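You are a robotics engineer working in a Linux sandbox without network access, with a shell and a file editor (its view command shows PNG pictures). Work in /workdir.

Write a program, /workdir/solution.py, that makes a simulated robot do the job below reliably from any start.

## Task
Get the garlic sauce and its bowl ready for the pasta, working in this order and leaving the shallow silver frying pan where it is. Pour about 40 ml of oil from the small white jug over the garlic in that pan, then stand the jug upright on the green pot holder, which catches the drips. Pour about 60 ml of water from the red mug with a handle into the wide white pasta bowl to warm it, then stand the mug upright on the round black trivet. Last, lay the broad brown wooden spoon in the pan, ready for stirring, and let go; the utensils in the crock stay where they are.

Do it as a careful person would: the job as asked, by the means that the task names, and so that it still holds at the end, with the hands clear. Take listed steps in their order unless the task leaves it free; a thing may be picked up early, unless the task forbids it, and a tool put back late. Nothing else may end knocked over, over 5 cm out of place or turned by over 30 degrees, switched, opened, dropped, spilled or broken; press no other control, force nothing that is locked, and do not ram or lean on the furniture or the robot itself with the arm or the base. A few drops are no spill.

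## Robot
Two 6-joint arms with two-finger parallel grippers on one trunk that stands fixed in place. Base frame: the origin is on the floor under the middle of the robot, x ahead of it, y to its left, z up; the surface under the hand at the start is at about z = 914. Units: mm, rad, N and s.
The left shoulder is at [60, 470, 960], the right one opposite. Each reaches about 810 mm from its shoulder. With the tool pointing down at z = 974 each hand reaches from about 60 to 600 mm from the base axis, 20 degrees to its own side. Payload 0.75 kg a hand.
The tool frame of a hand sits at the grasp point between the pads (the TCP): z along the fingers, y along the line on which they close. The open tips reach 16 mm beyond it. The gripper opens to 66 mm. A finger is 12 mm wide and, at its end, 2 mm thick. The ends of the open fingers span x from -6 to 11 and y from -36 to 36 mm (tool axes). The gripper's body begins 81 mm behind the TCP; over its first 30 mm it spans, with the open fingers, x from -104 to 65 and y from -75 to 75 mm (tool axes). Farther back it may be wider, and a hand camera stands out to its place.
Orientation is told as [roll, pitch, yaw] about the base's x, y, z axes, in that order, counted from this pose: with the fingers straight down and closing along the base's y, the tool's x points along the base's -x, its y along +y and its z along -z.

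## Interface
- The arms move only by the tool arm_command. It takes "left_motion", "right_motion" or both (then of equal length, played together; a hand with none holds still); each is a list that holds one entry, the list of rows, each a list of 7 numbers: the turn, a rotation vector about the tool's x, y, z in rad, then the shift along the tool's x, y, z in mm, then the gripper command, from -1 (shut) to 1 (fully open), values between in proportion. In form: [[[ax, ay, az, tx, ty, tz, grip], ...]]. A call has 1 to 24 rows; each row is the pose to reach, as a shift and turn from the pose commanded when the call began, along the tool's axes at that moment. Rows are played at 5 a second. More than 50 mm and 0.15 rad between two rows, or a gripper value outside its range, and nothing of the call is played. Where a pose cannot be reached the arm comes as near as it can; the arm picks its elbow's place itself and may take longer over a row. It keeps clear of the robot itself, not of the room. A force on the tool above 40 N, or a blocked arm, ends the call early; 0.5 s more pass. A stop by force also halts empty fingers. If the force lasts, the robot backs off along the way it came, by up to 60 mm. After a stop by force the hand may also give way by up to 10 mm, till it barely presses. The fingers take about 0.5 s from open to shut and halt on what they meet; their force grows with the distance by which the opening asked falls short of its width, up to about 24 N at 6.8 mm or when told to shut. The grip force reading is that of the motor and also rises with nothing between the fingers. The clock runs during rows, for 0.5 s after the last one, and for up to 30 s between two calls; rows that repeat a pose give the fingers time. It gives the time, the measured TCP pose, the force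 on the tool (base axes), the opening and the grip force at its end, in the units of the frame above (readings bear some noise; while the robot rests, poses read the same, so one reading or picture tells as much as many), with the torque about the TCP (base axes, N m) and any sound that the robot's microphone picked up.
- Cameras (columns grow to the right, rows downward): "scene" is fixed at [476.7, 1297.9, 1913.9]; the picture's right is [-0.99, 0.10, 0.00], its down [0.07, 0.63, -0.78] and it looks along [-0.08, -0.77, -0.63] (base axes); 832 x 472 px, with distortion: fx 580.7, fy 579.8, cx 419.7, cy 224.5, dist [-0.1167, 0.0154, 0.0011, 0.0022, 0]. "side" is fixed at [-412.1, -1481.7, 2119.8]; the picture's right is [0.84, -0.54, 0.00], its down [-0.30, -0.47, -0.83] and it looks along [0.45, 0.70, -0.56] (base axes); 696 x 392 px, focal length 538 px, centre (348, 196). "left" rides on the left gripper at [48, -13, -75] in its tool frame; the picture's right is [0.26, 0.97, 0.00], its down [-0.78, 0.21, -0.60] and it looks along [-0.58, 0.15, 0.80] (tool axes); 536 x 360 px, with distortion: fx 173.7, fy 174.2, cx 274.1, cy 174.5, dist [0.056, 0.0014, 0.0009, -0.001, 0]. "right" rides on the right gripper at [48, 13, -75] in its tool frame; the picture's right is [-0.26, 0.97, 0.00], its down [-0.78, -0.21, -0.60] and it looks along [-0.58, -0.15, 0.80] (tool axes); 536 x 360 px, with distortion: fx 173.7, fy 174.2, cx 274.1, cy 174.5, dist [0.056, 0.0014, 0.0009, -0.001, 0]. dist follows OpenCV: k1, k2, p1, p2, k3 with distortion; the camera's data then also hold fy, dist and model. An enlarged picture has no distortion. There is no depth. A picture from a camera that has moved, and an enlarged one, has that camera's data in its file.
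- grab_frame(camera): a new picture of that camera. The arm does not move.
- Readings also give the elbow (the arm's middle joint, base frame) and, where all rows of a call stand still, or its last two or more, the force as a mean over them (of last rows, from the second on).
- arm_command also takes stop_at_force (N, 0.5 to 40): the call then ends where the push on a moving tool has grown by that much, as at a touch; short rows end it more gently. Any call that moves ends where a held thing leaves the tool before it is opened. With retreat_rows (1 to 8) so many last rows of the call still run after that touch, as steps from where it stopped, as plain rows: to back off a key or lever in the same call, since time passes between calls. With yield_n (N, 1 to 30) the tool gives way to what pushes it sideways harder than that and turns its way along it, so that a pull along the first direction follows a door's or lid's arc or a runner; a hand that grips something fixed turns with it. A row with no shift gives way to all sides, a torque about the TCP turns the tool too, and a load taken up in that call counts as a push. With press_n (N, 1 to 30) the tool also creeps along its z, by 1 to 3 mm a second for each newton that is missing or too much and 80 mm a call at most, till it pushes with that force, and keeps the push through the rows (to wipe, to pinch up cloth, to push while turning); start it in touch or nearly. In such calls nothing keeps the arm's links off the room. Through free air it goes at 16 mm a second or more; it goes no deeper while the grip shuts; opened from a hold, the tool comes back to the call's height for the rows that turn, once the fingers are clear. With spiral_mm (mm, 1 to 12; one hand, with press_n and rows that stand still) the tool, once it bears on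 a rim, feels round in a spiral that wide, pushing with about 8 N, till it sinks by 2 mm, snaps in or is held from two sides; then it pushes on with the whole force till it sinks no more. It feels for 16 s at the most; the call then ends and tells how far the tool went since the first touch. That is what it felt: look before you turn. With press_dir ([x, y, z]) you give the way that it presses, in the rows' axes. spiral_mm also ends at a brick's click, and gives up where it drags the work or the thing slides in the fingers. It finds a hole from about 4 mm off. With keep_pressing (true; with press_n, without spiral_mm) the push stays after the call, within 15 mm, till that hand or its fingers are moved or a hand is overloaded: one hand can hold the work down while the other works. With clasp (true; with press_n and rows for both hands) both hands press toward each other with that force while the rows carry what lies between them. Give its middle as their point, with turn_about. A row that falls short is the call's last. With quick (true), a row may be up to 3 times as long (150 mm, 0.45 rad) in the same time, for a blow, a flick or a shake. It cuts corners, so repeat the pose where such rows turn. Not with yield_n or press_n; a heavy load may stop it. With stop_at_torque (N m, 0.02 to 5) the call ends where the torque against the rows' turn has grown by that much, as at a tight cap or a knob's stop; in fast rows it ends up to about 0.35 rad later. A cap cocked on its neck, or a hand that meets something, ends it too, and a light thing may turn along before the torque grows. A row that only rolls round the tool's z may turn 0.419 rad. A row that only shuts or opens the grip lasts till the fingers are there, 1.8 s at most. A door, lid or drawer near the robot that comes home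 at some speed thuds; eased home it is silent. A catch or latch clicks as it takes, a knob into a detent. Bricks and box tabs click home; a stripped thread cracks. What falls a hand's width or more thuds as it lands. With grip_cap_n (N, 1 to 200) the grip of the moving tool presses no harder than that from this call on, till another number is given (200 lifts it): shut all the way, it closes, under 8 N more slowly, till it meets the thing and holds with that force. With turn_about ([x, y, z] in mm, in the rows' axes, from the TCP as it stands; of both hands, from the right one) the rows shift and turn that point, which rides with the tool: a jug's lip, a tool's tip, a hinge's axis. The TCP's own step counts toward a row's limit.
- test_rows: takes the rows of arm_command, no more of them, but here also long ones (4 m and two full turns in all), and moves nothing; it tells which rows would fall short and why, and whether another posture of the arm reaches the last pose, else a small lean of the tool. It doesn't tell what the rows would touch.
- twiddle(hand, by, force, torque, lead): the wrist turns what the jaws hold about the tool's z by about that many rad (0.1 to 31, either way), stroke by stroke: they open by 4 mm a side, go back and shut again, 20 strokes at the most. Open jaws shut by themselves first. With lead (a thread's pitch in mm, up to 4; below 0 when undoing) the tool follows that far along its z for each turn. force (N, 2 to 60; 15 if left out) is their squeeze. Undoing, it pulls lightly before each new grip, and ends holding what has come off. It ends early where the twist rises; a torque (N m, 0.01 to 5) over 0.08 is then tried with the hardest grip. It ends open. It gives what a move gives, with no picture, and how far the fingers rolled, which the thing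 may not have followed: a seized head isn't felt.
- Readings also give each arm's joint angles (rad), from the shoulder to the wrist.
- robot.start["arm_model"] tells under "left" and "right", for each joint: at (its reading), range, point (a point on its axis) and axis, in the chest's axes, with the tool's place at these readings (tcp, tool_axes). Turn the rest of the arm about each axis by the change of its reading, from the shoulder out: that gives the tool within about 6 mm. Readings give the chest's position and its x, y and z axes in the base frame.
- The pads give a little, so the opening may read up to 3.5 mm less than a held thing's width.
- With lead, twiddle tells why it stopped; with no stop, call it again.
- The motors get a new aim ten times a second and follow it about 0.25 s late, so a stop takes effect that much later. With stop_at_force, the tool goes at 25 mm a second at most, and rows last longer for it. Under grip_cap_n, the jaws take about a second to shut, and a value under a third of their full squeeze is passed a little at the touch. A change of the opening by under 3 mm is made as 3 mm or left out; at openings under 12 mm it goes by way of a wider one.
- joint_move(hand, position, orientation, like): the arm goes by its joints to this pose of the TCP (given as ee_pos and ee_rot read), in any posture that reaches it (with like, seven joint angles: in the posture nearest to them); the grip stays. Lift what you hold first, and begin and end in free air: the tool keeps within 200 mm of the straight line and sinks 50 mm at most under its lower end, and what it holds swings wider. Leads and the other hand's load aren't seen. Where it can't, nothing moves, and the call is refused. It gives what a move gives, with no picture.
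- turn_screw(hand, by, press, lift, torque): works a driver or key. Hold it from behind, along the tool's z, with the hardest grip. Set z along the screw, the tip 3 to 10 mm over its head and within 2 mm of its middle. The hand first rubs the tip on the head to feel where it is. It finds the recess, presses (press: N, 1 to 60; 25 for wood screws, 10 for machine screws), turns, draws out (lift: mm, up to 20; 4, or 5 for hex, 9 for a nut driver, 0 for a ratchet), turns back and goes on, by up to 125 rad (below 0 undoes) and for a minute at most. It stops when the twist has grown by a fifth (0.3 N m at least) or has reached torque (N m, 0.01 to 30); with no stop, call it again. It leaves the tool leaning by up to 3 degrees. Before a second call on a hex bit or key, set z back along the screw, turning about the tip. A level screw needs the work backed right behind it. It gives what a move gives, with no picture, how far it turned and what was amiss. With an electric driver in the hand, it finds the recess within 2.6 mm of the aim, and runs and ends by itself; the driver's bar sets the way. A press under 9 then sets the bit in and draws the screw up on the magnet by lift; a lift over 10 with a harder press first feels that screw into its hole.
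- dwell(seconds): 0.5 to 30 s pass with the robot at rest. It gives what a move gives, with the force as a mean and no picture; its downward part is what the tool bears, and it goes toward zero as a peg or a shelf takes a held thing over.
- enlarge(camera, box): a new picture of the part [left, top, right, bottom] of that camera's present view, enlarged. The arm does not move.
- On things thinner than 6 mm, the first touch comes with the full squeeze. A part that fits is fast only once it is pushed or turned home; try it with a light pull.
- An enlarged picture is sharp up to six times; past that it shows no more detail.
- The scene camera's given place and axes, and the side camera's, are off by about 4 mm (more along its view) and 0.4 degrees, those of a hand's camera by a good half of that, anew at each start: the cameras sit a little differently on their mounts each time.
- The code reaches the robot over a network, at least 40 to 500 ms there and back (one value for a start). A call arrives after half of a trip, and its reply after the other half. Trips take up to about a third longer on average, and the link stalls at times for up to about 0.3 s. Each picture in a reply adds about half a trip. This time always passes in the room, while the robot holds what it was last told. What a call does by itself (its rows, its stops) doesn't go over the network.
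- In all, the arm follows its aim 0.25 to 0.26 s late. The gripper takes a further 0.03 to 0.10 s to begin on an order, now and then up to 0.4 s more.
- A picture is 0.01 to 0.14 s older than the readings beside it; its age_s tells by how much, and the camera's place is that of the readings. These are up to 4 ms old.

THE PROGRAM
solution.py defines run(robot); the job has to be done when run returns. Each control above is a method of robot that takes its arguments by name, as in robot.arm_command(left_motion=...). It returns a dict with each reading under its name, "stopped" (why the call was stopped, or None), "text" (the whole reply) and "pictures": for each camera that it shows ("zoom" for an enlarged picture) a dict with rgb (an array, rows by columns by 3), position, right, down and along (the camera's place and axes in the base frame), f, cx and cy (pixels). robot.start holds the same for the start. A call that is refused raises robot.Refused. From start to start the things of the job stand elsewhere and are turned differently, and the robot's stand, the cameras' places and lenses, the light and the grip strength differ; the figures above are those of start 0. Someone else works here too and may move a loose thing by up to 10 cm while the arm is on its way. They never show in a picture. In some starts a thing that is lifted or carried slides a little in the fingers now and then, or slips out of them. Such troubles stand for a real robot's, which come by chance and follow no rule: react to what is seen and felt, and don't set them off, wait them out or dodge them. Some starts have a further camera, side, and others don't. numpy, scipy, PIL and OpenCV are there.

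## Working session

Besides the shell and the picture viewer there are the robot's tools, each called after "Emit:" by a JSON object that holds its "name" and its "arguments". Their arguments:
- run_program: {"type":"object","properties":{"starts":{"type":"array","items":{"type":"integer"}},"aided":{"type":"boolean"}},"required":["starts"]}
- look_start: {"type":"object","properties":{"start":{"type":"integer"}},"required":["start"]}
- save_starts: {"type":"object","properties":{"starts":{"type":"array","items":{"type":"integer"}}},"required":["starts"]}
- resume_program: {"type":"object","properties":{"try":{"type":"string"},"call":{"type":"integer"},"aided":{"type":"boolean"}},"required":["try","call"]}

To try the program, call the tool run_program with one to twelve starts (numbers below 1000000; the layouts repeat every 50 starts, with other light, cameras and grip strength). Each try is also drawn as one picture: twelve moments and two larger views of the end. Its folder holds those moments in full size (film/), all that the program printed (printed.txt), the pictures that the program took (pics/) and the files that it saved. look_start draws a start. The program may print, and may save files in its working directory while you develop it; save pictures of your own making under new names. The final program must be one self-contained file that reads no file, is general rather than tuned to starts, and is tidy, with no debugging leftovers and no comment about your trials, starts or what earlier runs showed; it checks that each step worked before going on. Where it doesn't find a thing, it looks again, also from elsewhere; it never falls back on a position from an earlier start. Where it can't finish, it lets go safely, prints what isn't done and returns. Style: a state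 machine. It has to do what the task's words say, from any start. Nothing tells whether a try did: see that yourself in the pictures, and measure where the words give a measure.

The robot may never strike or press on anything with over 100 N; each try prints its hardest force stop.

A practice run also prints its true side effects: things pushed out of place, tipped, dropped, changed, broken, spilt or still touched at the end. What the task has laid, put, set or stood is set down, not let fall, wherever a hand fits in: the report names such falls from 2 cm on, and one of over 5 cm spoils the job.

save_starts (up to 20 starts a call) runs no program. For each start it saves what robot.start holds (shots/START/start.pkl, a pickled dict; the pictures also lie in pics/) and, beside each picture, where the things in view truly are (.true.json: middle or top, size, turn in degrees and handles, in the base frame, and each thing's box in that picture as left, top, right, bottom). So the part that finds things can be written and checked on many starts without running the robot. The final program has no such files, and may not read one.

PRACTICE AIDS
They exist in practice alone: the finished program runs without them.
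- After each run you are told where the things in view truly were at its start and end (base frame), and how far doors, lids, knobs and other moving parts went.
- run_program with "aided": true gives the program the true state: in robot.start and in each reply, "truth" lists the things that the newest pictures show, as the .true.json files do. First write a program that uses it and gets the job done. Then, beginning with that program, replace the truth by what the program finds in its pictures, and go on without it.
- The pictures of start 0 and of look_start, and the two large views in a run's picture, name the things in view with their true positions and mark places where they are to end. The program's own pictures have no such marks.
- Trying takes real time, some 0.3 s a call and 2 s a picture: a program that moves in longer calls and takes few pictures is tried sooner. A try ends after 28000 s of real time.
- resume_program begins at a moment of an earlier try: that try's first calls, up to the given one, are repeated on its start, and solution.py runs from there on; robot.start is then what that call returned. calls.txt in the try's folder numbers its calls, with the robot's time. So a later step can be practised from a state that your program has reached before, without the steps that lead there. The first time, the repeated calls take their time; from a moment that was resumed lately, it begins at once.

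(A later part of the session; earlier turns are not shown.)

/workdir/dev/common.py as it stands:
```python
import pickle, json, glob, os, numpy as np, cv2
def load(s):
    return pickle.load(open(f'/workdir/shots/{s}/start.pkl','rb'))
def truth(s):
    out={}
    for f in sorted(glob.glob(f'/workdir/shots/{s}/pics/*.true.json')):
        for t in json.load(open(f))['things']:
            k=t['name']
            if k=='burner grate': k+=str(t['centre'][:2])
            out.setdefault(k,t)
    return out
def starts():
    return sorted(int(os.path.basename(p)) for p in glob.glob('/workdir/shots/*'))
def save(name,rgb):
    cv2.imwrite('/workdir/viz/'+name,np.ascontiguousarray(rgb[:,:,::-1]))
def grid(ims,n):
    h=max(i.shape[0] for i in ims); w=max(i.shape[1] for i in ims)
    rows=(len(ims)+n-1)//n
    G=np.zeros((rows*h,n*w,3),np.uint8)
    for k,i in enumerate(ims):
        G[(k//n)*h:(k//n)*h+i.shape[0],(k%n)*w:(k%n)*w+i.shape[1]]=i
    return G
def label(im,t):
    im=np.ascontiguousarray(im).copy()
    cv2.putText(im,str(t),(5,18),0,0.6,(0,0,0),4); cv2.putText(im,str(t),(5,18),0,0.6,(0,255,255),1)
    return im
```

View /workdir/viz/scene0.png

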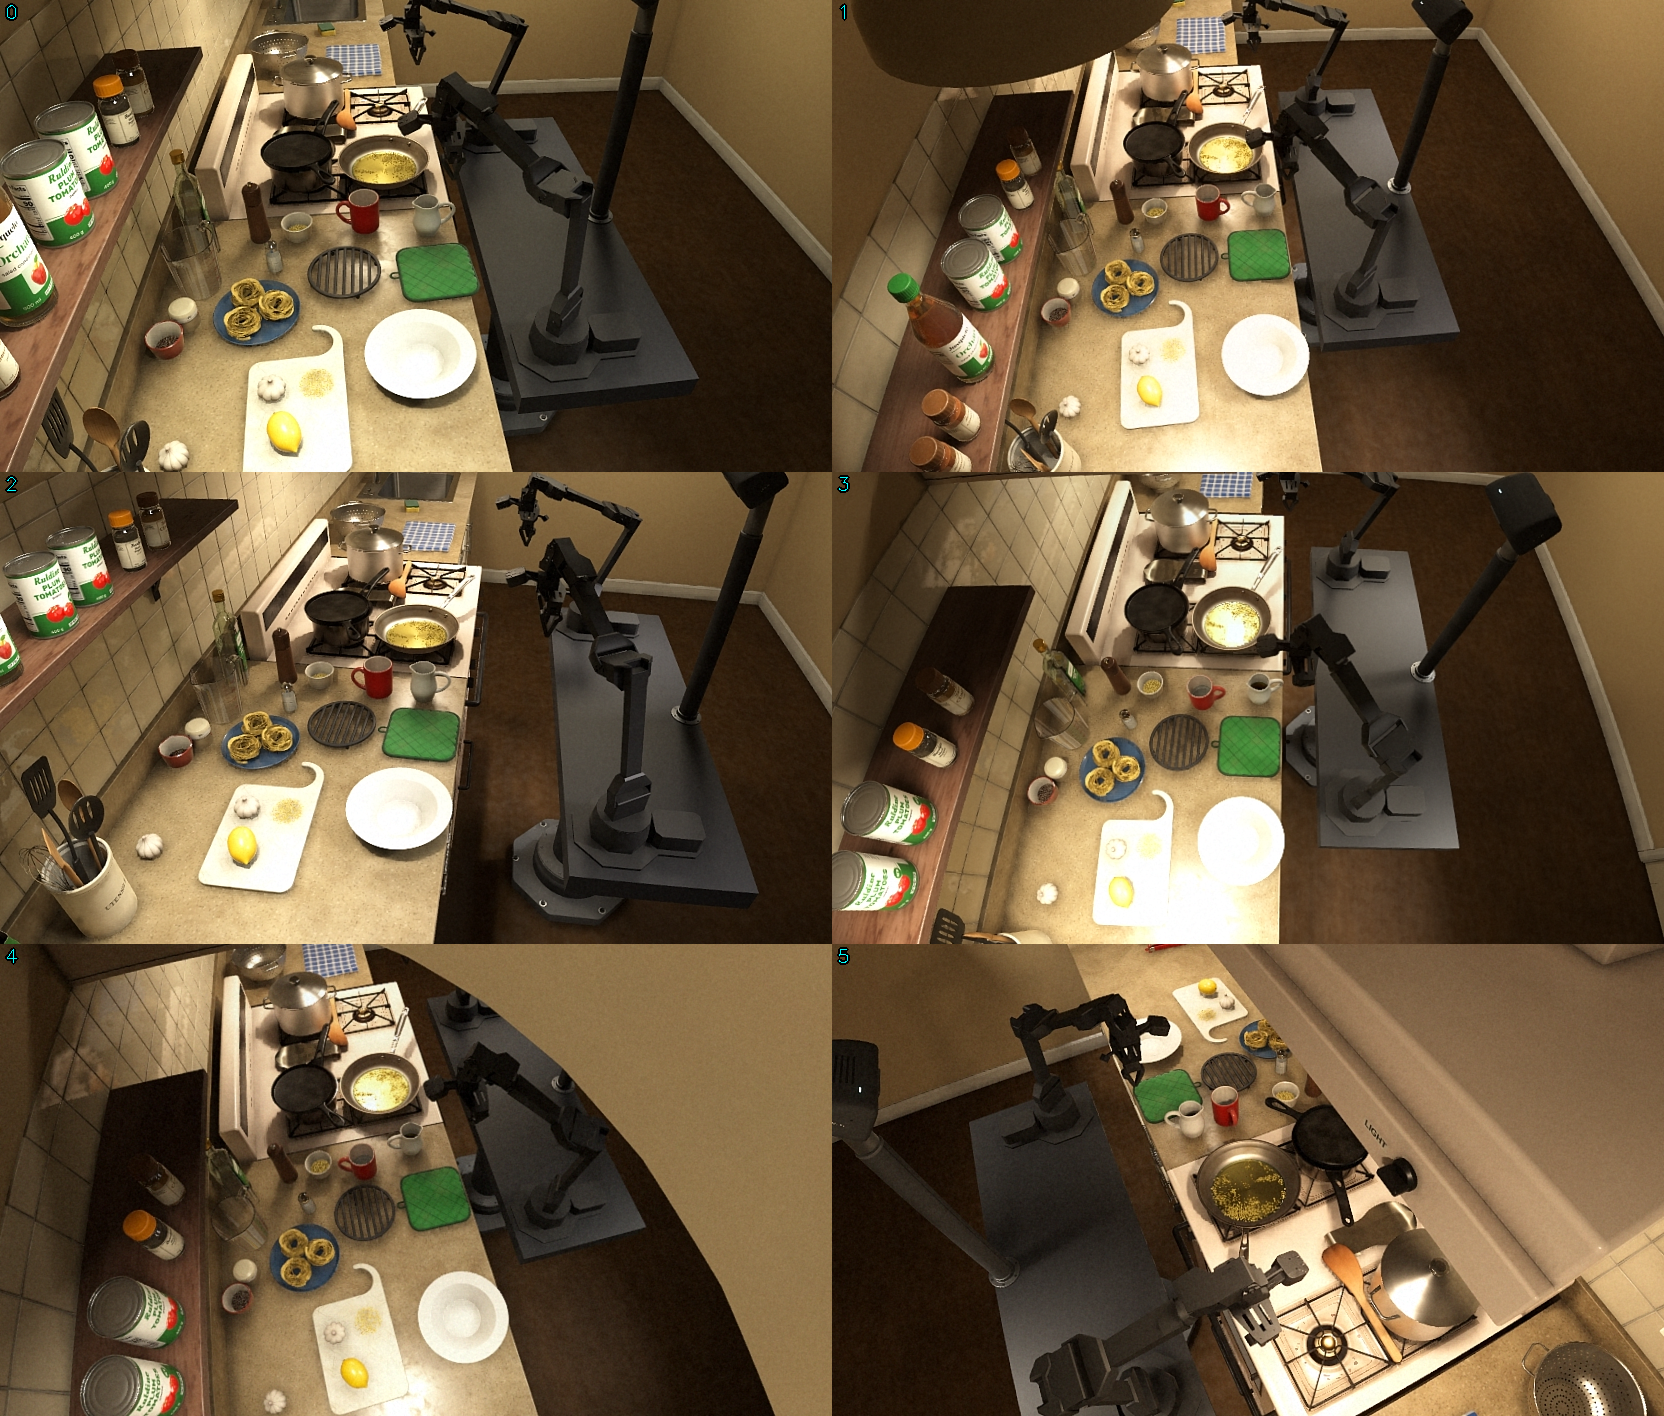

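```bash
cd /workdir/dev; python3 -c "
from common import *
S=starts()
print('s | offset | trivet | bowl | spoon | rest ; rel. to pan')
for s in S:
    T=truth(s); p=np.array(T['frying pan']['centre'])-[429,-192,978]
    r=lambda n: (None if n not in T else ((np.array(T[n]['centre'])-p).astype(int).tolist(),int(T[n]['yaw']),T[n]['tilt']))
    d=load(s)
    print(s,p[:2].astype(int).tolist(),r('trivet'),r('pasta bowl'),r('wooden spoon'),d['pictures']['scene']['position'].astype(int).tolist(),int(d['pictures']['scene']['f']),'side' in d['pictures'] and d['pictures']['side']['position'].astype(int).tolist(),np.round(d['left_ee_pos']).astype(int).tolist(),np.round(d['right_ee_pos']).astype(int).tolist())
names=set()
for s in S: names|={k.split('[')[0] for k in truth(s)}
print(names)
G=[label(cv2.resize(load(s)['pictures']['scene']['rgb'],None,fx=.5,fy=.5,interpolation=cv2.INTER_AREA),s) for s in S[6:]]
save('a.png',grid(G[:20],4));save('b.png',grid(G[20:],4))
"
```

```text
s | offset | trivet | bowl | spoon | rest ; rel. to pan
0 [-50, -50] ([598, 315, 923], 88, 0) ([442, 599, 936], 175, 0) ([588, -494, 943], -90, 21) [476, 1297, 1913] 580 [-412, -1481, 2119] [287, 209, 1185] [300, -470, 1158]
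1 [-50, 0] ([610, 330, 923], -90, 0) ([410, 678, 936], -31, 0) ([588, -494, 943], -90, 21) [447, 1250, 2204] 513 [-77, -791, 1863] [270, 230, 1185] [300, -470, 1158]
2 [150, -50] ([610, 330, 923], -90, 0) ([409, 610, 936], -108, 0) ([588, -494, 943], -90, 21) [399, 1339, 1893] 561 [-34, -747, 1849] [259, 132, 1184] [300, -470, 1158]
3 [0, 0] ([610, 330, 923], -90, 0) ([408, 608, 936], -95, 0) ([588, -494, 943], -90, 21) [368, 739, 2084] 405 [842, 1300, 1897] [274, 226, 1185] [300, -470, 1158]
4 [0, 50] ([610, 330, 923], -90, 0) ([417, 686, 936], 173, 0) ([588, -494, 943], -90, 21) [563, 897, 2068] 426 [273, -632, 2068] [295, 297, 1210] [301, -470, 1158]
5 [0, 0] ([610, 330, 923], -90, 0) ([416, 565, 936], 1, 0) ([588, -494, 943], -90, 21) [205, -705, 2006] 473 [-38, 882, 2272] [298, 193, 1184] [300, -470, 1158]
6 [0, 0] ([610, 330, 923], -90, 0) ([396, 633, 936], 93, 0) ([588, -494, 943], -90, 21) [170, -634, 2077] 492 [891, 597, 2077] [279, 218, 1185] [301, -471, 1158]
7 [0, 0] ([610, 330, 923], -90, 0) ([442, 632, 936], -82, 0) ([588, -494, 943], -90, 21) [409, 1295, 2055] 537 [62, -831, 1845] [271, 229, 1185] [300, -470, 1158]
8 [0, 50] ([610, 330, 923], -90, 0) ([433, 587, 936], 12, 0) ([588, -494, 943], -90, 21) [266, 823, 2044] 404 [670, 1353, 1952] [286, 210, 1185] [300, -470, 1158]
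9 [-50, 50] ([610, 330, 923], -90, 0) ([417, 601, 936], 163, 0) ([588, -494, 943], -90, 21) [631, 982, 1877] 468 [-813, 1057, 2329] [290, 302, 1186] [301, -470, 1158]
10 [-50, 0] ([610, 330, 923], -90, 0) ([414, 609, 936], 158, 0) ([588, -494, 943], -90, 21) [644, 924, 1899] 471 [868, 1640, 2138] [285, 210, 1185] [301, -470, 1158]
11 [0, 50] ([610, 330, 923], -90, 0) ([421, 617, 936], 104, 0) ([588, -494, 943], -90, 21) [670, 1425, 1891] 604 [178, -1160, 1982] [288, 304, 1186] [301, -470, 1159]
12 [50, 50] ([610, 330, 923], -90, 0) ([448, 672, 936], 5, 0) ([588, -494, 943], -90, 21) [733, 1088, 1813] 451 [180, -884, 1744] [307, 284, 1185] [300, -470, 1158]
13 [0, 50] ([610, 330, 923], -90, 0) ([395, 628, 936], 177, 0) ([588, -494, 943], -90, 21) [863, 954, 1829] 525 [269, -1599, 2054] [301, 290, 1185] [301, -470, 1158]
14 [0, 0] ([610, 330, 923], -90, 0) ([427, 592, 936], -162, 0) ([588, -494, 943], -90, 21) [571, 837, 1993] 429 [183, -1259, 1899] [278, 221, 1185] [300, -470, 1159]
15 [0, 0] ([610, 330, 923], -90, 0) ([419, 638, 936], 168, 0) ([588, -494, 943], -90, 21) [447, 804, 2072] 403 [116, -613, 2072] [292, 201, 1185] [301, -470, 1159]
16 [-50, -50] ([610, 330, 923], -90, 0) ([440, 651, 936], -79, 0) ([588, -494, 943], -90, 21) [455, 835, 2013] 415 [-6, -704, 2013] [298, 192, 1184] [300, -470, 1158]
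17 [-50, 0] ([610, 330, 923], -90, 0) ([399, 568, 936], -100, 0) ([588, -494, 943], -90, 21) [570, 1035, 1684] 479 [-741, 770, 1851] [288, 208, 1184] [300, -470, 1159]
18 [0, 0] ([610, 330, 923], -90, 0) ([409, 631, 936], 93, 0) ([588, -494, 943], -90, 21) [401, 1042, 1792] 428 [387, 1663, 2212] [280, 218, 1185] [301, -470, 1158]
19 [0, 0] ([610, 330, 923], -90, 0) ([434, 582, 936], -1, 0) ([588, -494, 943], -90, 21) [315, 753, 2030] 411 [245, -689, 2030] [280, 218, 1185] [300, -470, 1159]
20 [0, 50] ([610, 330, 923], -90, 0) ([410, 647, 936], -64, 0) ([588, -494, 943], -90, 21) [316, 1031, 1933] 403 [205, -614, 2067] [310, 282, 1185] [300, -470, 1158]
21 [50, 50] ([610, 330, 923], -90, 0) ([444, 571, 936], 176, 0) ([588, -494, 943], -90, 21) [-4, -811, 1732] 592 [553, 1067, 1731] [294, 298, 1185] [301, -470, 1158]
22 [0, 50] ([610, 330, 923], -90, 0) ([421, 585, 936], -14, 0) ([588, -494, 943], -90, 21) [216, 967, 1897] 416 [167, -1214, 1902] [278, 221, 1207] [301, -470, 1159]
23 [0, 0] ([610, 330, 923], -90, 0) ([417, 673, 936], -170, 0) ([588, -494, 943], -90, 21) [336, -947, 1784] 451 [475, 982, 1943] [274, 225, 1185] [300, -470, 1159]
24 [50, -150] ([610, 330, 923], -90, 0) ([418, 600, 936], 2, 0) ([588, -494, 943], -90, 21) [980, 462, 2010] 609 [411, 746, 1942] [301, 470, 1184] [302, -186, 1185]
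25 [0, -100] ([610, 330, 923], -90, 0) ([413, 599, 936], -109, 0) ([588, -494, 943], -90, 21) [816, 800, 1856] 519 [357, -1041, 1791] [263, 123, 1184] [301, -470, 1158]
26 [-50, -50] ([610, 330, 923], -90, 0) ([430, 598, 936], -77, 0) ([588, -494, 943], -90, 21) [796, 730, 1953] 520 [277, -845, 1953] [261, 126, 1184] [301, -470, 1158]
27 [0, 0] ([610, 330, 923], -90, 0) ([420, 614, 936], -83, 0) ([588, -494, 943], -90, 21) [925, 869, 1823] 545 [210, 928, 1895] [275, 224, 1185] [300, -470, 1158]
28 [0, 0] ([610, 330, 923], -90, 0) ([415, 610, 936], -96, 0) ([588, -494, 943], -90, 21) [217, 946, 1864] 420 [884, 778, 1933] [278, 220, 1184] [300, -470, 1159]
29 [0, 0] ([610, 330, 923], -90, 0) ([435, 628, 936], 85, 0) ([588, -494, 943], -90, 21) [737, 670, 2098] 480 [109, -564, 2098] [295, 197, 1184] [301, -470, 1158]
30 [100, -100] ([610, 330, 923], -90, 0) ([438, 600, 936], -170, 0) ([588, -494, 943], -90, 21) [289, 891, 1804] 429 [937, 629, 1994] [308, 177, 1184] [301, -470, 1158]
31 [-50, 50] ([610, 330, 923], -90, 0) ([395, 665, 936], -10, 0) ([588, -494, 943], -90, 21) [443, 1686, 2318] 609 [780, 999, 1862] [274, 317, 1210] [300, -470, 1158]
32 [0, 0] ([610, 330, 923], -90, 0) ([414, 608, 936], 40, 0) ([588, -494, 943], -90, 21) [450, 1188, 2192] 515 [65, -725, 1965] [303, 185, 1185] [301, -470, 1159]
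33 [-50, -50] ([610, 330, 923], -90, 0) ([432, 612, 936], -84, 0) ([588, -494, 943], -90, 21) [4, 709, 2008] 437 [764, 1205, 1989] [261, 126, 1184] [300, -470, 1158]
34 [50, 50] ([610, 330, 923], -90, 0) ([425, 590, 936], 161, 0) ([588, -494, 943], -90, 21) [790, 749, 2061] 493 [22, -743, 1855] [307, 285, 1186] [301, -470, 1158]
35 [-50, 0] ([610, 330, 923], -90, 0) ([416, 608, 936], 1, 0) ([588, -494, 943], -90, 21) [807, 744, 1964] 523 [179, 847, 1964] [310, 281, 1185] [300, -470, 1158]
36 [0, 0] ([610, 330, 923], -90, 0) ([424, 637, 936], -87, 0) ([588, -494, 943], -90, 21) [793, 1010, 1741] 497 [149, -601, 2093] [291, 204, 1184] [300, -470, 1159]
37 [0, 50] ([610, 330, 923], -90, 0) ([413, 595, 936], 104, 0) ([588, -494, 943], -90, 21) [92, 1605, 2305] 609 [211, 1022, 1849] [267, 233, 1185] [301, -470, 1159]
38 [0, 0] ([610, 330, 923], -90, 0) ([421, 582, 936], 107, 0) ([588, -494, 943], -90, 21) [61, 1066, 2208] 538 [775, 779, 1975] [252, 145, 1184] [300, -470, 1158]
39 [50, 0] ([610, 330, 923], -90, 0) ([447, 656, 936], -84, 0) ([588, -494, 943], -90, 21) [142, -762, 1937] 519 [142, 843, 1988] [295, 196, 1185] [300, -470, 1158]
{'stock pot', 'stock pot lid', 'front left burner knob', 'pasta bowl', 'frying pan', 'milk jug', 'oven knob', 'back left burner knob', 'trivet', 'burner grate', 'mug', 'wooden spoon', 'pot holder', 'back right burner knob', 'spoon rest', 'front right burner knob'}
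```

View /workdir/viz/a.png

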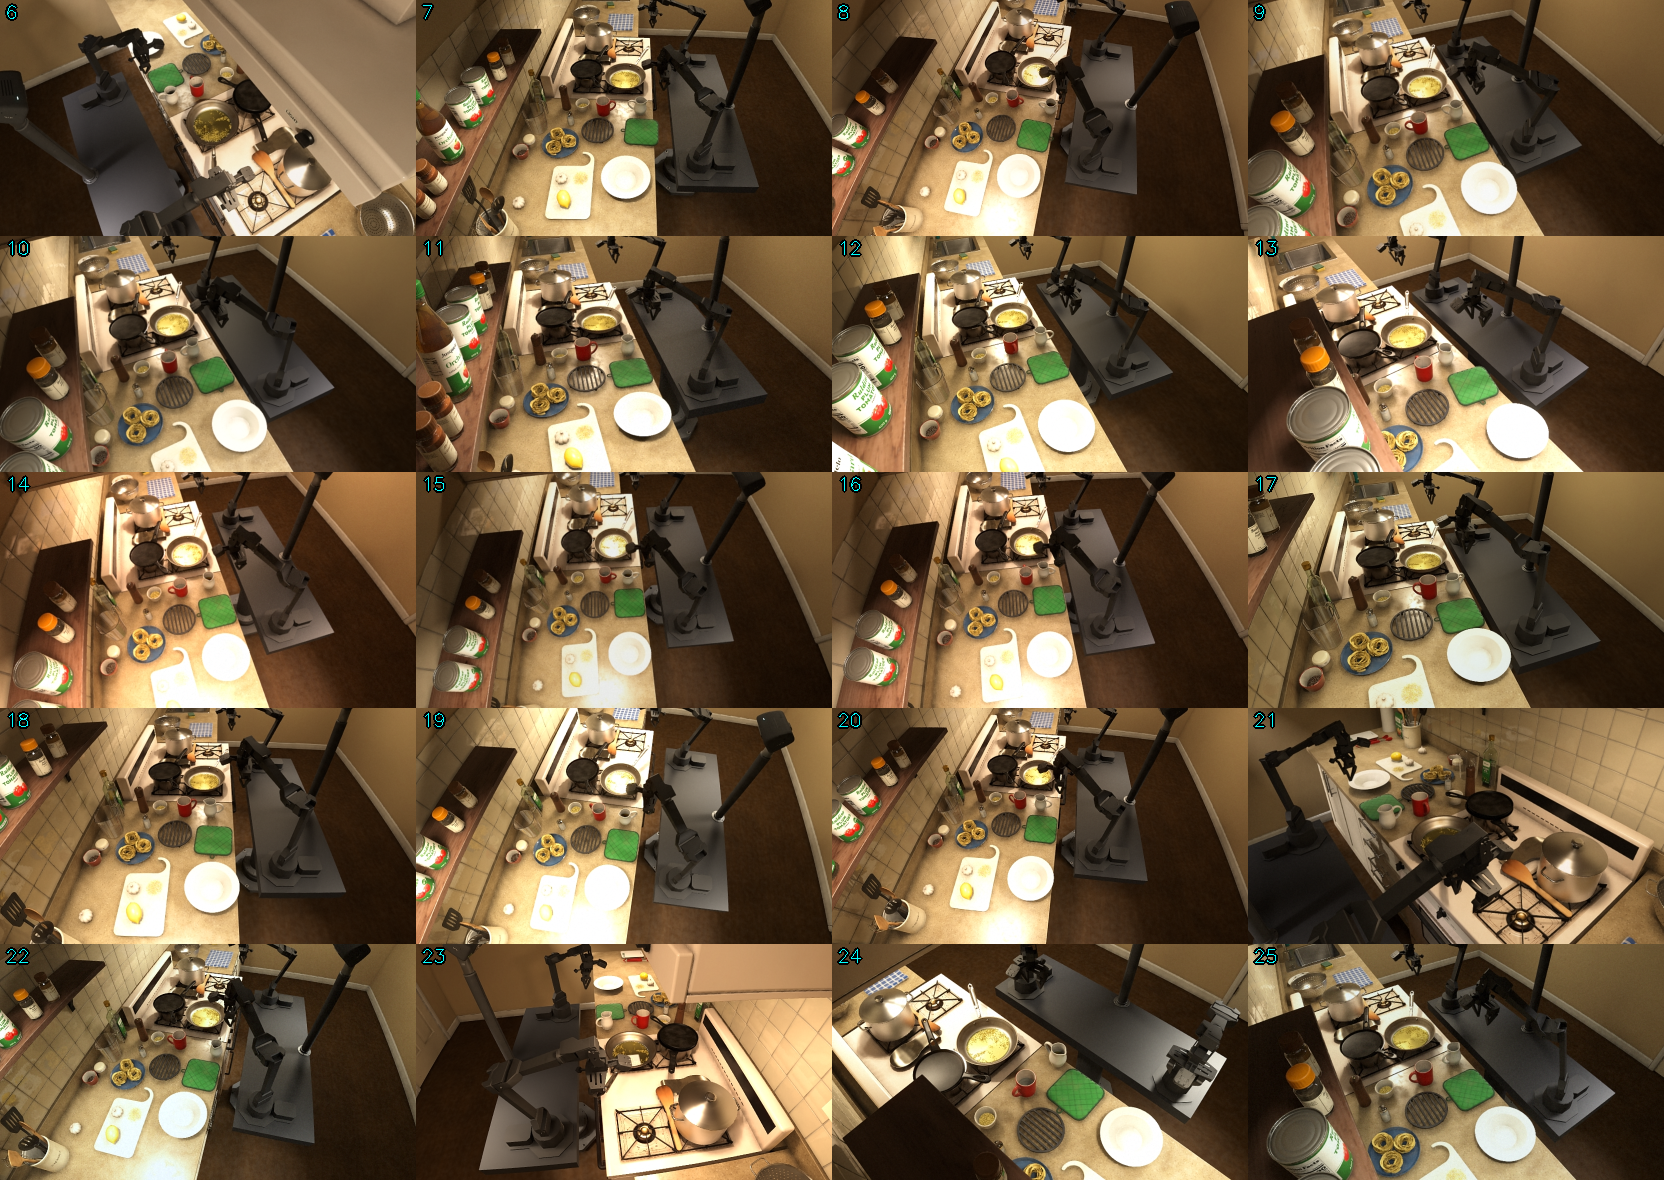

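```bash
cd /workdir; cat > solution.py <<'E'
import numpy as np
def run(robot):
    print(robot.start.keys())
    print([m for m in dir(robot) if not m.startswith('_')])
    T={t['name']:t for t in robot.start['truth']} if isinstance(robot.start['truth'],list) else robot.start['truth']
    print(str(robot.start['truth'])[:1500])
    for cam,box in [('scene',[400,180,470,250]),('scene',[322,178,392,248]),('left',[150,30,250,140]),('right',[200,150,370,260]),('scene',[320,120,440,200])]:
        r=robot.enlarge(camera=cam,box=box)
        print(r['text'], {k:{a:(b.shape if a=='rgb' else b) for a,b in p.items()} for k,p in r['pictures'].items()})
    r=robot.arm_command(left_motion=[[[0,0,0,0,-10*i,0,1] for i in range(1,9)]])
    print(r['text'], r.keys(), r['pictures'].keys())
    r=robot.dwell(seconds=1)
    print(r['text'])
    r=robot.test_rows(left_motion=[[[0,0,0,-600,0,0,1]]])
    print(r)
E
```

```text
(no output)
```

Emit:
{"name": "run_program", "arguments": {"starts": [0], "aided": true}}

```text
start 0: the program ran to its end; ended at 5 s after 8 calls; force stops 0; side effects: none; picture: runs/003_start0/film.png
truly, at the start (base frame, mm): milk jug middle [311.0, 117.0, 964.0], turned -176.0 degrees; frying pan middle [379.0, -242.0, 978.0], turned -118.0 degrees; pot holder middle [335.0, 278.0, 920.0], turned -86.0 degrees; mug middle [509.0, 79.0, 961.0], turned -1.0 degrees; pasta bowl middle [392.0, 549.0, 936.0], turned 175.0 degrees; trivet middle [548.0, 265.0, 923.0], turned 88.0 degrees; wooden spoon middle [538.0, -544.0, 943.0], turned -90.0 degrees; burner grate middle [422.0, -588.0, 922.0], turned -90.0 degrees; front right burner knob middle [253.0, -569.0, 838.0], turned to 0.0 degrees (shut 0.0, open 165.0); oven knob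 middle [253.0, -367.0, 838.0], turned to 0.0 degrees (shut 0.0, open 265.0); stock pot lid middle [649.0, -588.0, 1094.0], turned 0.0 degrees; back right burner knob middle [253.0, -669.0, 838.0], turned to 0.0 degrees (shut 0.0, open 165.0); stock pot middle [649.0, -588.0, 1003.0], turned 0.0 degrees; burner grate middle [422.0, -150.0, 922.0], turned -90.0 degrees; spoon rest middle [661.0, -398.0, 930.0], turned -1.0 degrees; burner grate middle [646.0, -588.0, 922.0], turned 90.0 degrees
truly, at the end (base frame, mm): milk jug middle [311.0, 117.0, 964.0], turned -176.0 degrees; frying pan middle [379.0, -242.0, 978.0], turned -118.0 degrees; pot holder middle [335.0, 278.0, 920.0], turned -86.0 degrees; mug middle [509.0, 79.0, 961.0], turned -1.0 degrees; pasta bowl middle [392.0, 549.0, 936.0], turned 175.0 degrees; trivet middle [548.0, 265.0, 923.0], turned 88.0 degrees; wooden spoon middle [538.0, -544.0, 943.0], turned -90.0 degrees; burner grate middle [422.0, -588.0, 922.0], turned -90.0 degrees; front right burner knob middle [253.0, -569.0, 838.0], turned to 0.0 degrees (shut 0.0, open 165.0); oven knob middle [253.0, -367.0, 838.0], turned to 0.0 degrees (shut 0.0, open 265.0); stock pot lid middle [649.0, -588.0, 1094.0], turned 0.0 degrees; back right burner knob middle [253.0, -669.0, 838.0], turned to 0.0 degrees (shut 0.0, open 165.0); back left burner knob middle [253.0, -65.0, 838.0], turned to 0.0 degrees (shut 0.0, open 165.0); stock pot middle [649.0, -588.0, 1003.0], turned 0.0 degrees; burner grate middle [422.0, -150.0, 922.0], turned -90.0 degrees; spoon rest middle [661.0, -398.0, 930.0], turned -1.0 degrees
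truly, parts that move: front right burner knob turns from 0 (shut) to 165 (open) degrees: 0 at the start, 0 to 0 on the way, 0 at the end; oven knob turns from 0 (shut) to 265 (open) degrees: 0 at the start, 0 to 0 on the way, 0 at the end; back right burner knob turns from 0 (shut) to 165 (open) degrees: 0 at the start, 0 to 0 on the way, 0 at the end; back left burner knob turns from 0 (shut) to 165 (open) degrees: 0 at the start, 0 to 0 on the way, 0 at the end
, 1022.0], 'handles': [[309.0, -373.0, 1008.0]]}, {'name': 'pot holder', 'centre': [335.0, 278.0, 920.0], 'size': [182.0, 201.0, 12.0], 'yaw': -86.0, 'tilt': 0, 'foot_top_z': [914.0, 926.0]}, {'name': 'mug', 'centre': [509.0, 79.0, 961.0], 'size': [116.0, 78.0, 95.0], 'yaw': -1.0, 'tilt': 0, 'foot_top_z': [914.0, 1009.0], 'handles': [[562.0, 78.0, 969.0]]}, {'name': 'pasta bowl', 'centre': [392.0, 549.0, 936.0], 'size': [230.0, 226.0, 45.0], 'yaw': 175.0, 'tilt': 0, 'foot_top_z': [914.0, 959.0]}, {'name': 'trivet', 'centre': [548.0, 265.0, 923.0], 'size': [180.0, 180.0, 18.0], 'yaw': 88.0, 'tilt': 0, 'foot_top_z': [914.0, 932.0]}, {'name': 'wooden spoon', 'centre': [538.0, -544.0, 943.0], 'size': [305.0, 72.0, 10.0], 'yaw': -90.0, 'tilt': 21, 'foot_top_z': [922.0, 963.0]}, {'name': 'burner grate', 'centre': [422.0, -588.0, 922.0], 'size': [223.0, 230.0, 24.0], 'yaw': -90.0, 'tilt': 0, 'foot_top_z': [910.0, 934.0]}, {'name': 'front right burner knob', 'centre': [253.0, -569.0, 838.0], 'handles': [[243.0, -569.0, 838.0]], 'moves': 'turns', 'axis': [-1.0, 0.0, 0.0], 'pivot': [263.0, -569.0, 838.0], 'now': 0.0, 'shut_open': [0.0, 165.0]}, {'name': 'oven knob', 'centre': [253.0, -367.0, 838.0], 'handles': [[243.0, -367.0, 838.0]], 'moves': 'turns', 'axis': [-1.0, 0.0, 0.0], 'pivot': [263.0, -367.0, 838.0], 'now': 0.0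, 'shut_open': [0.0, 265.0]}, {'name': 'stock pot lid', 'centre': [649.0, -588.0, 1094.0], 'size': [220.0, 220.0, 59.0], 'yaw': 0.0, 'tilt': 0, 'foot_top_z': [1064.0, 1124.0], 'handles': [[649.0, -588.0, 1118.0]]}, {'name': 'back right burner knob', 'centre': [253.0, -669.0, 838.0], 'handles': [[243.0, -669.0, 838.0]], 'moves': 'turns', 'axis': [-1.0, 0.0, 0.0], 'pivot': [263.0, -669.0, 838.0], 'now': 0.0, 'shut_open': [0.0, 165.0]}, {'name': 'back left burner knob', 'centre': [253.0, -65.0, 838.0], 'handles': [[243.0, -65.0, 838.0]], 'moves': 'turns', 'axis': [-1.0, 0.0, 0.0], 'pivot': [263.0, -65.0, 838.0], 'now': 0.0, 'shut_open': [0.0, 165.0]}, {'name': 'stock pot', 'centre': [649.0, -588.0, 1003.0], 'size': [278.0, 218.0, 137.0], 'yaw': 0.0, 'tilt': 0, 'foot_top_z': [934.0, 1071.0], 'handles': [[784.0, -588.0, 1041.0], [514.0, -588.0, 1041.0]]}, {'name': 'burner grate', 'centre': [422.0, -150.0, 922.0], 'size': [223.0, 230.0, 24.0], 'yaw': -90.0, 'tilt': 0, 'foot_top_z': [910.0, 934.0]}, {'name': 'spoon rest', 'centre': [661.0, -398.0, 930.0], 'size': [245.0, 118.0, 31.0], 'yaw': -1.0, 'tilt': 0, 'foot_top_z': [914.0, 945.0]}], 'pictures': {}}
```

```bash
cd /workdir/runs/003_start0; ls -R . | head -70; cat calls.txt; cut -c1-700 printed.txt | head -120 | grep -v right_
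```

```text
.:
calls.txt
film
film.png
pics
printed.txt
solution.py

./film:
00_0s.png
01_0s.png
02_0s.png
03_5s.png
04_5s.png
05_5s.png
06_5s.png
07_5s.png
08_5s.png
09_5s.png
10_5s.png
11_5s.png

./pics:
000_left.json
000_left.png
000_right.json
000_right.png
000_scene.json
000_scene.png
000_side.json
000_side.png
001_zoom.json
001_zoom.png
002_zoom.json
002_zoom.png
003_zoom.json
003_zoom.png
004_zoom.json
004_zoom.png
005_zoom.json
005_zoom.png
1 0.1 s enlarge
2 0.4 s enlarge
3 0.6 s enlarge
4 0.8 s enlarge
5 1.0 s enlarge
6 3.4 s arm_command
7 5.1 s dwell
8 5.2 s test_rows
['Refused', 'start']
[{'name': 'milk jug', 'centre': [311.0, 117.0, 964.0], 'size': [115.0, 75.0, 100.0], 'yaw': -176.0, 'tilt': 0, 'foot_top_z': [914.0, 1014.0], 'handles': [[258.0, 113.0, 978.0]]}, {'name': 'frying pan', 'centre': [379.0, -242.0, 978.0], 'size': [468.0, 265.0, 88.0], 'yaw': -118.0, 'tilt': 0, 'foot_top_z': [934.0, 1022.0], 'handles': [[309.0, -373.0, 1008.0]]}, {'name': 'pot holder', 'centre': [335.0, 278.0, 920.0], 'size': [182.0, 201.0, 12.0], 'yaw': -86.0, 'tilt': 0, 'foot_top_z': [914.0, 926.0]}, {'name': 'mug', 'centre': [509.0, 79.0, 961.0], 'size': [116.0, 78.0, 95.0], 'yaw': -1.0, 'tilt': 0, 'foot_top_z': [914.0, 1009.0], 'handles': [[562.0, 78.0, 969.0]]}, {'name': 'pasta bowl', 'cent
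6.75 times; it has an f, cx and cy of its own {'zoom': {'position': array([ 476.7, 1297.9, 1913.9]), 'right': array([-0.9946,  0.1043,  0.    ]), 'down': array([ 0.0656,  0.6259, -0.7772]), 'along': array([-0.081 , -0.7729, -0.6293]), 'f': 3918.8, 'cx': 312.4, 'cy': 301.3, 'age_s': 0.095, 'rgb': (474, 832, 3)}}
6.73 times; it has an f, cx and cy of its own {'zoom': {'position': array([ 476.7, 1297.9, 1913.9]), 'right': array([-0.9946,  0.1043,  0.    ]), 'down': array([ 0.0656,  0.6259, -0.7772]), 'along': array([-0.081 , -0.7729, -0.6293]), 'f': 3908.6, 'cx': 839.9, 'cy': 314.8, 'age_s': 0.068, 'rgb': (474, 832, 3)}}
3.38 times; it has an f, cx and cy of its own {'zoom': {'position': array([ 239.9,  195.7, 1260.9]), 'right': array([-0.2554,  0.9667,  0.0131]), 'down': array([0.7812, 0.1984, 0.5919]), 'along': array([ 0.5696,  0.1614, -0.8059]), 'f': 587.0, 'cx': 510.5, 'cy': 470.3, 'age_s': 0.035, 'rgb': (357, 536, 3)}}
3.20 times; it has an f, cx and cy of its own {'zoom': {'position': array([ 252.4, -458.2, 1232.5]), 'right': array([ 0.257 ,  0.9664, -0.0013]), 'down': array([ 0.7804, -0.2067,  0.5902]), 'along': array([ 0.5701, -0.1526, -0.8073]), 'f': 555.5, 'cx': 234.1, 'cy': 83.2, 'age_s': 0.032, 'rgb': (357, 536, 3)}}
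5.84 times; it has an f, cx and cy of its own {'zoom': {'position': array([ 476.7, 1297.9, 1913.9]), 'right': array([-0.9946,  0.1043,  0.    ]), 'down': array([ 0.0656,  0.6259, -0.7772]), 'along': array([-0.081 , -0.7729, -0.6293]), 'f': 3393.4, 'cx': 650.5, 'cy': 617.2, 'age_s': 0.098, 'rgb': (474, 832, 3)}}
t: 3.4
left_ee_pos: [287.2, 130.6, 1186.8]
left_ee_rot: [0.009, 0.005, -0.002]
left_contact_force: [-10.8, 17.9, -18.2]
left_torque: [-0.19, -0.21, 0.0]
left_finger_gap: 66.0
left_grip_force: 0.0
left_joint angles: [0.981, 0.358, 0.0, 0.625, 0.0, 2.169, 0.977]
left_elbow: [149.0, 335.8, 1220.1]
left joints allow a turn about the tool's z of: [4.014, -1.92]
chest position: [-0.1, -0.1, 960.0]
t: 5.1
left_ee_pos: [287.1, 130.4, 1186.9]
left_ee_rot: [0.009, 0.005, -0.003]
left_contact_force: [-7.8, 11.9, -12.1]
left_mean force: [-8.19, 13.36, -12.85]
left_torque: [-0.12, -0.09, -0.01]
left_finger_gap: 66.0
left_grip_force: 0.1
left_joint angles: [0.983, 0.36, 0.0, 0.623, 0.0, 2.169, 0.979]
left_elbow: [149.0, 335.8, 1220.1]
chest position: [-0.1, -0.1, 960.0]
chest axes: [[1.0, 0.0, 0.0], [0.0, 1.0, 0.0], [0.0, 0.0, 1.0]]
{'stopped': None, 'text': 'left hand would fall short: row 1 (row 1: joint 5 at its end (1 is at the shoulder); short by 581.0 mm and 0.0 rad; no clear posture reaches the last pose from here)', 'left hand would fall short': 'row 1 (row 1: joint 5 at its end (1 is at the shoulder); short by 581.0 mm and 0.0 rad; no clear posture reaches the last pose from here)', 'truth': [{'name': 'milk jug', 'centre': [311.0, 117.0, 964.0], 'size': [115.0, 75.0, 100.0], 'yaw': -176.0, 'tilt': 0, 'foot_top_z': [914.0, 1014.0], 'handles': [[258.0, 113.0, 978.0]]}, {'name': 'frying pan', 'centre': [379.0, -242.0, 978.0], 'size': [468.0, 265.0, 88.0], 'yaw': -118.0, 'tilt':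 0, 'foot_top_z': [934.0, 1022.0], 'h
```

```bash
cd /workdir/dev; cat >> common.py <<'E'
def rd(p): return cv2.imread(p)[:,:,::-1].copy()
def rpic(p):
    d=json.load(open(p[:-4]+'.json')); d={k:(np.array(v) if isinstance(v,list) else v) for k,v in d.items()}; d['rgb']=rd(p); return d
def lastrun(k=-1): return sorted(glob.glob('/workdir/runs/*'))[k]
E
python3 -c "
from common import *
save('a.png',grid([rd(p) for p in sorted(glob.glob(lastrun()+'/pics/*zoom.png'))],2))"
```

```text
(no output)
```

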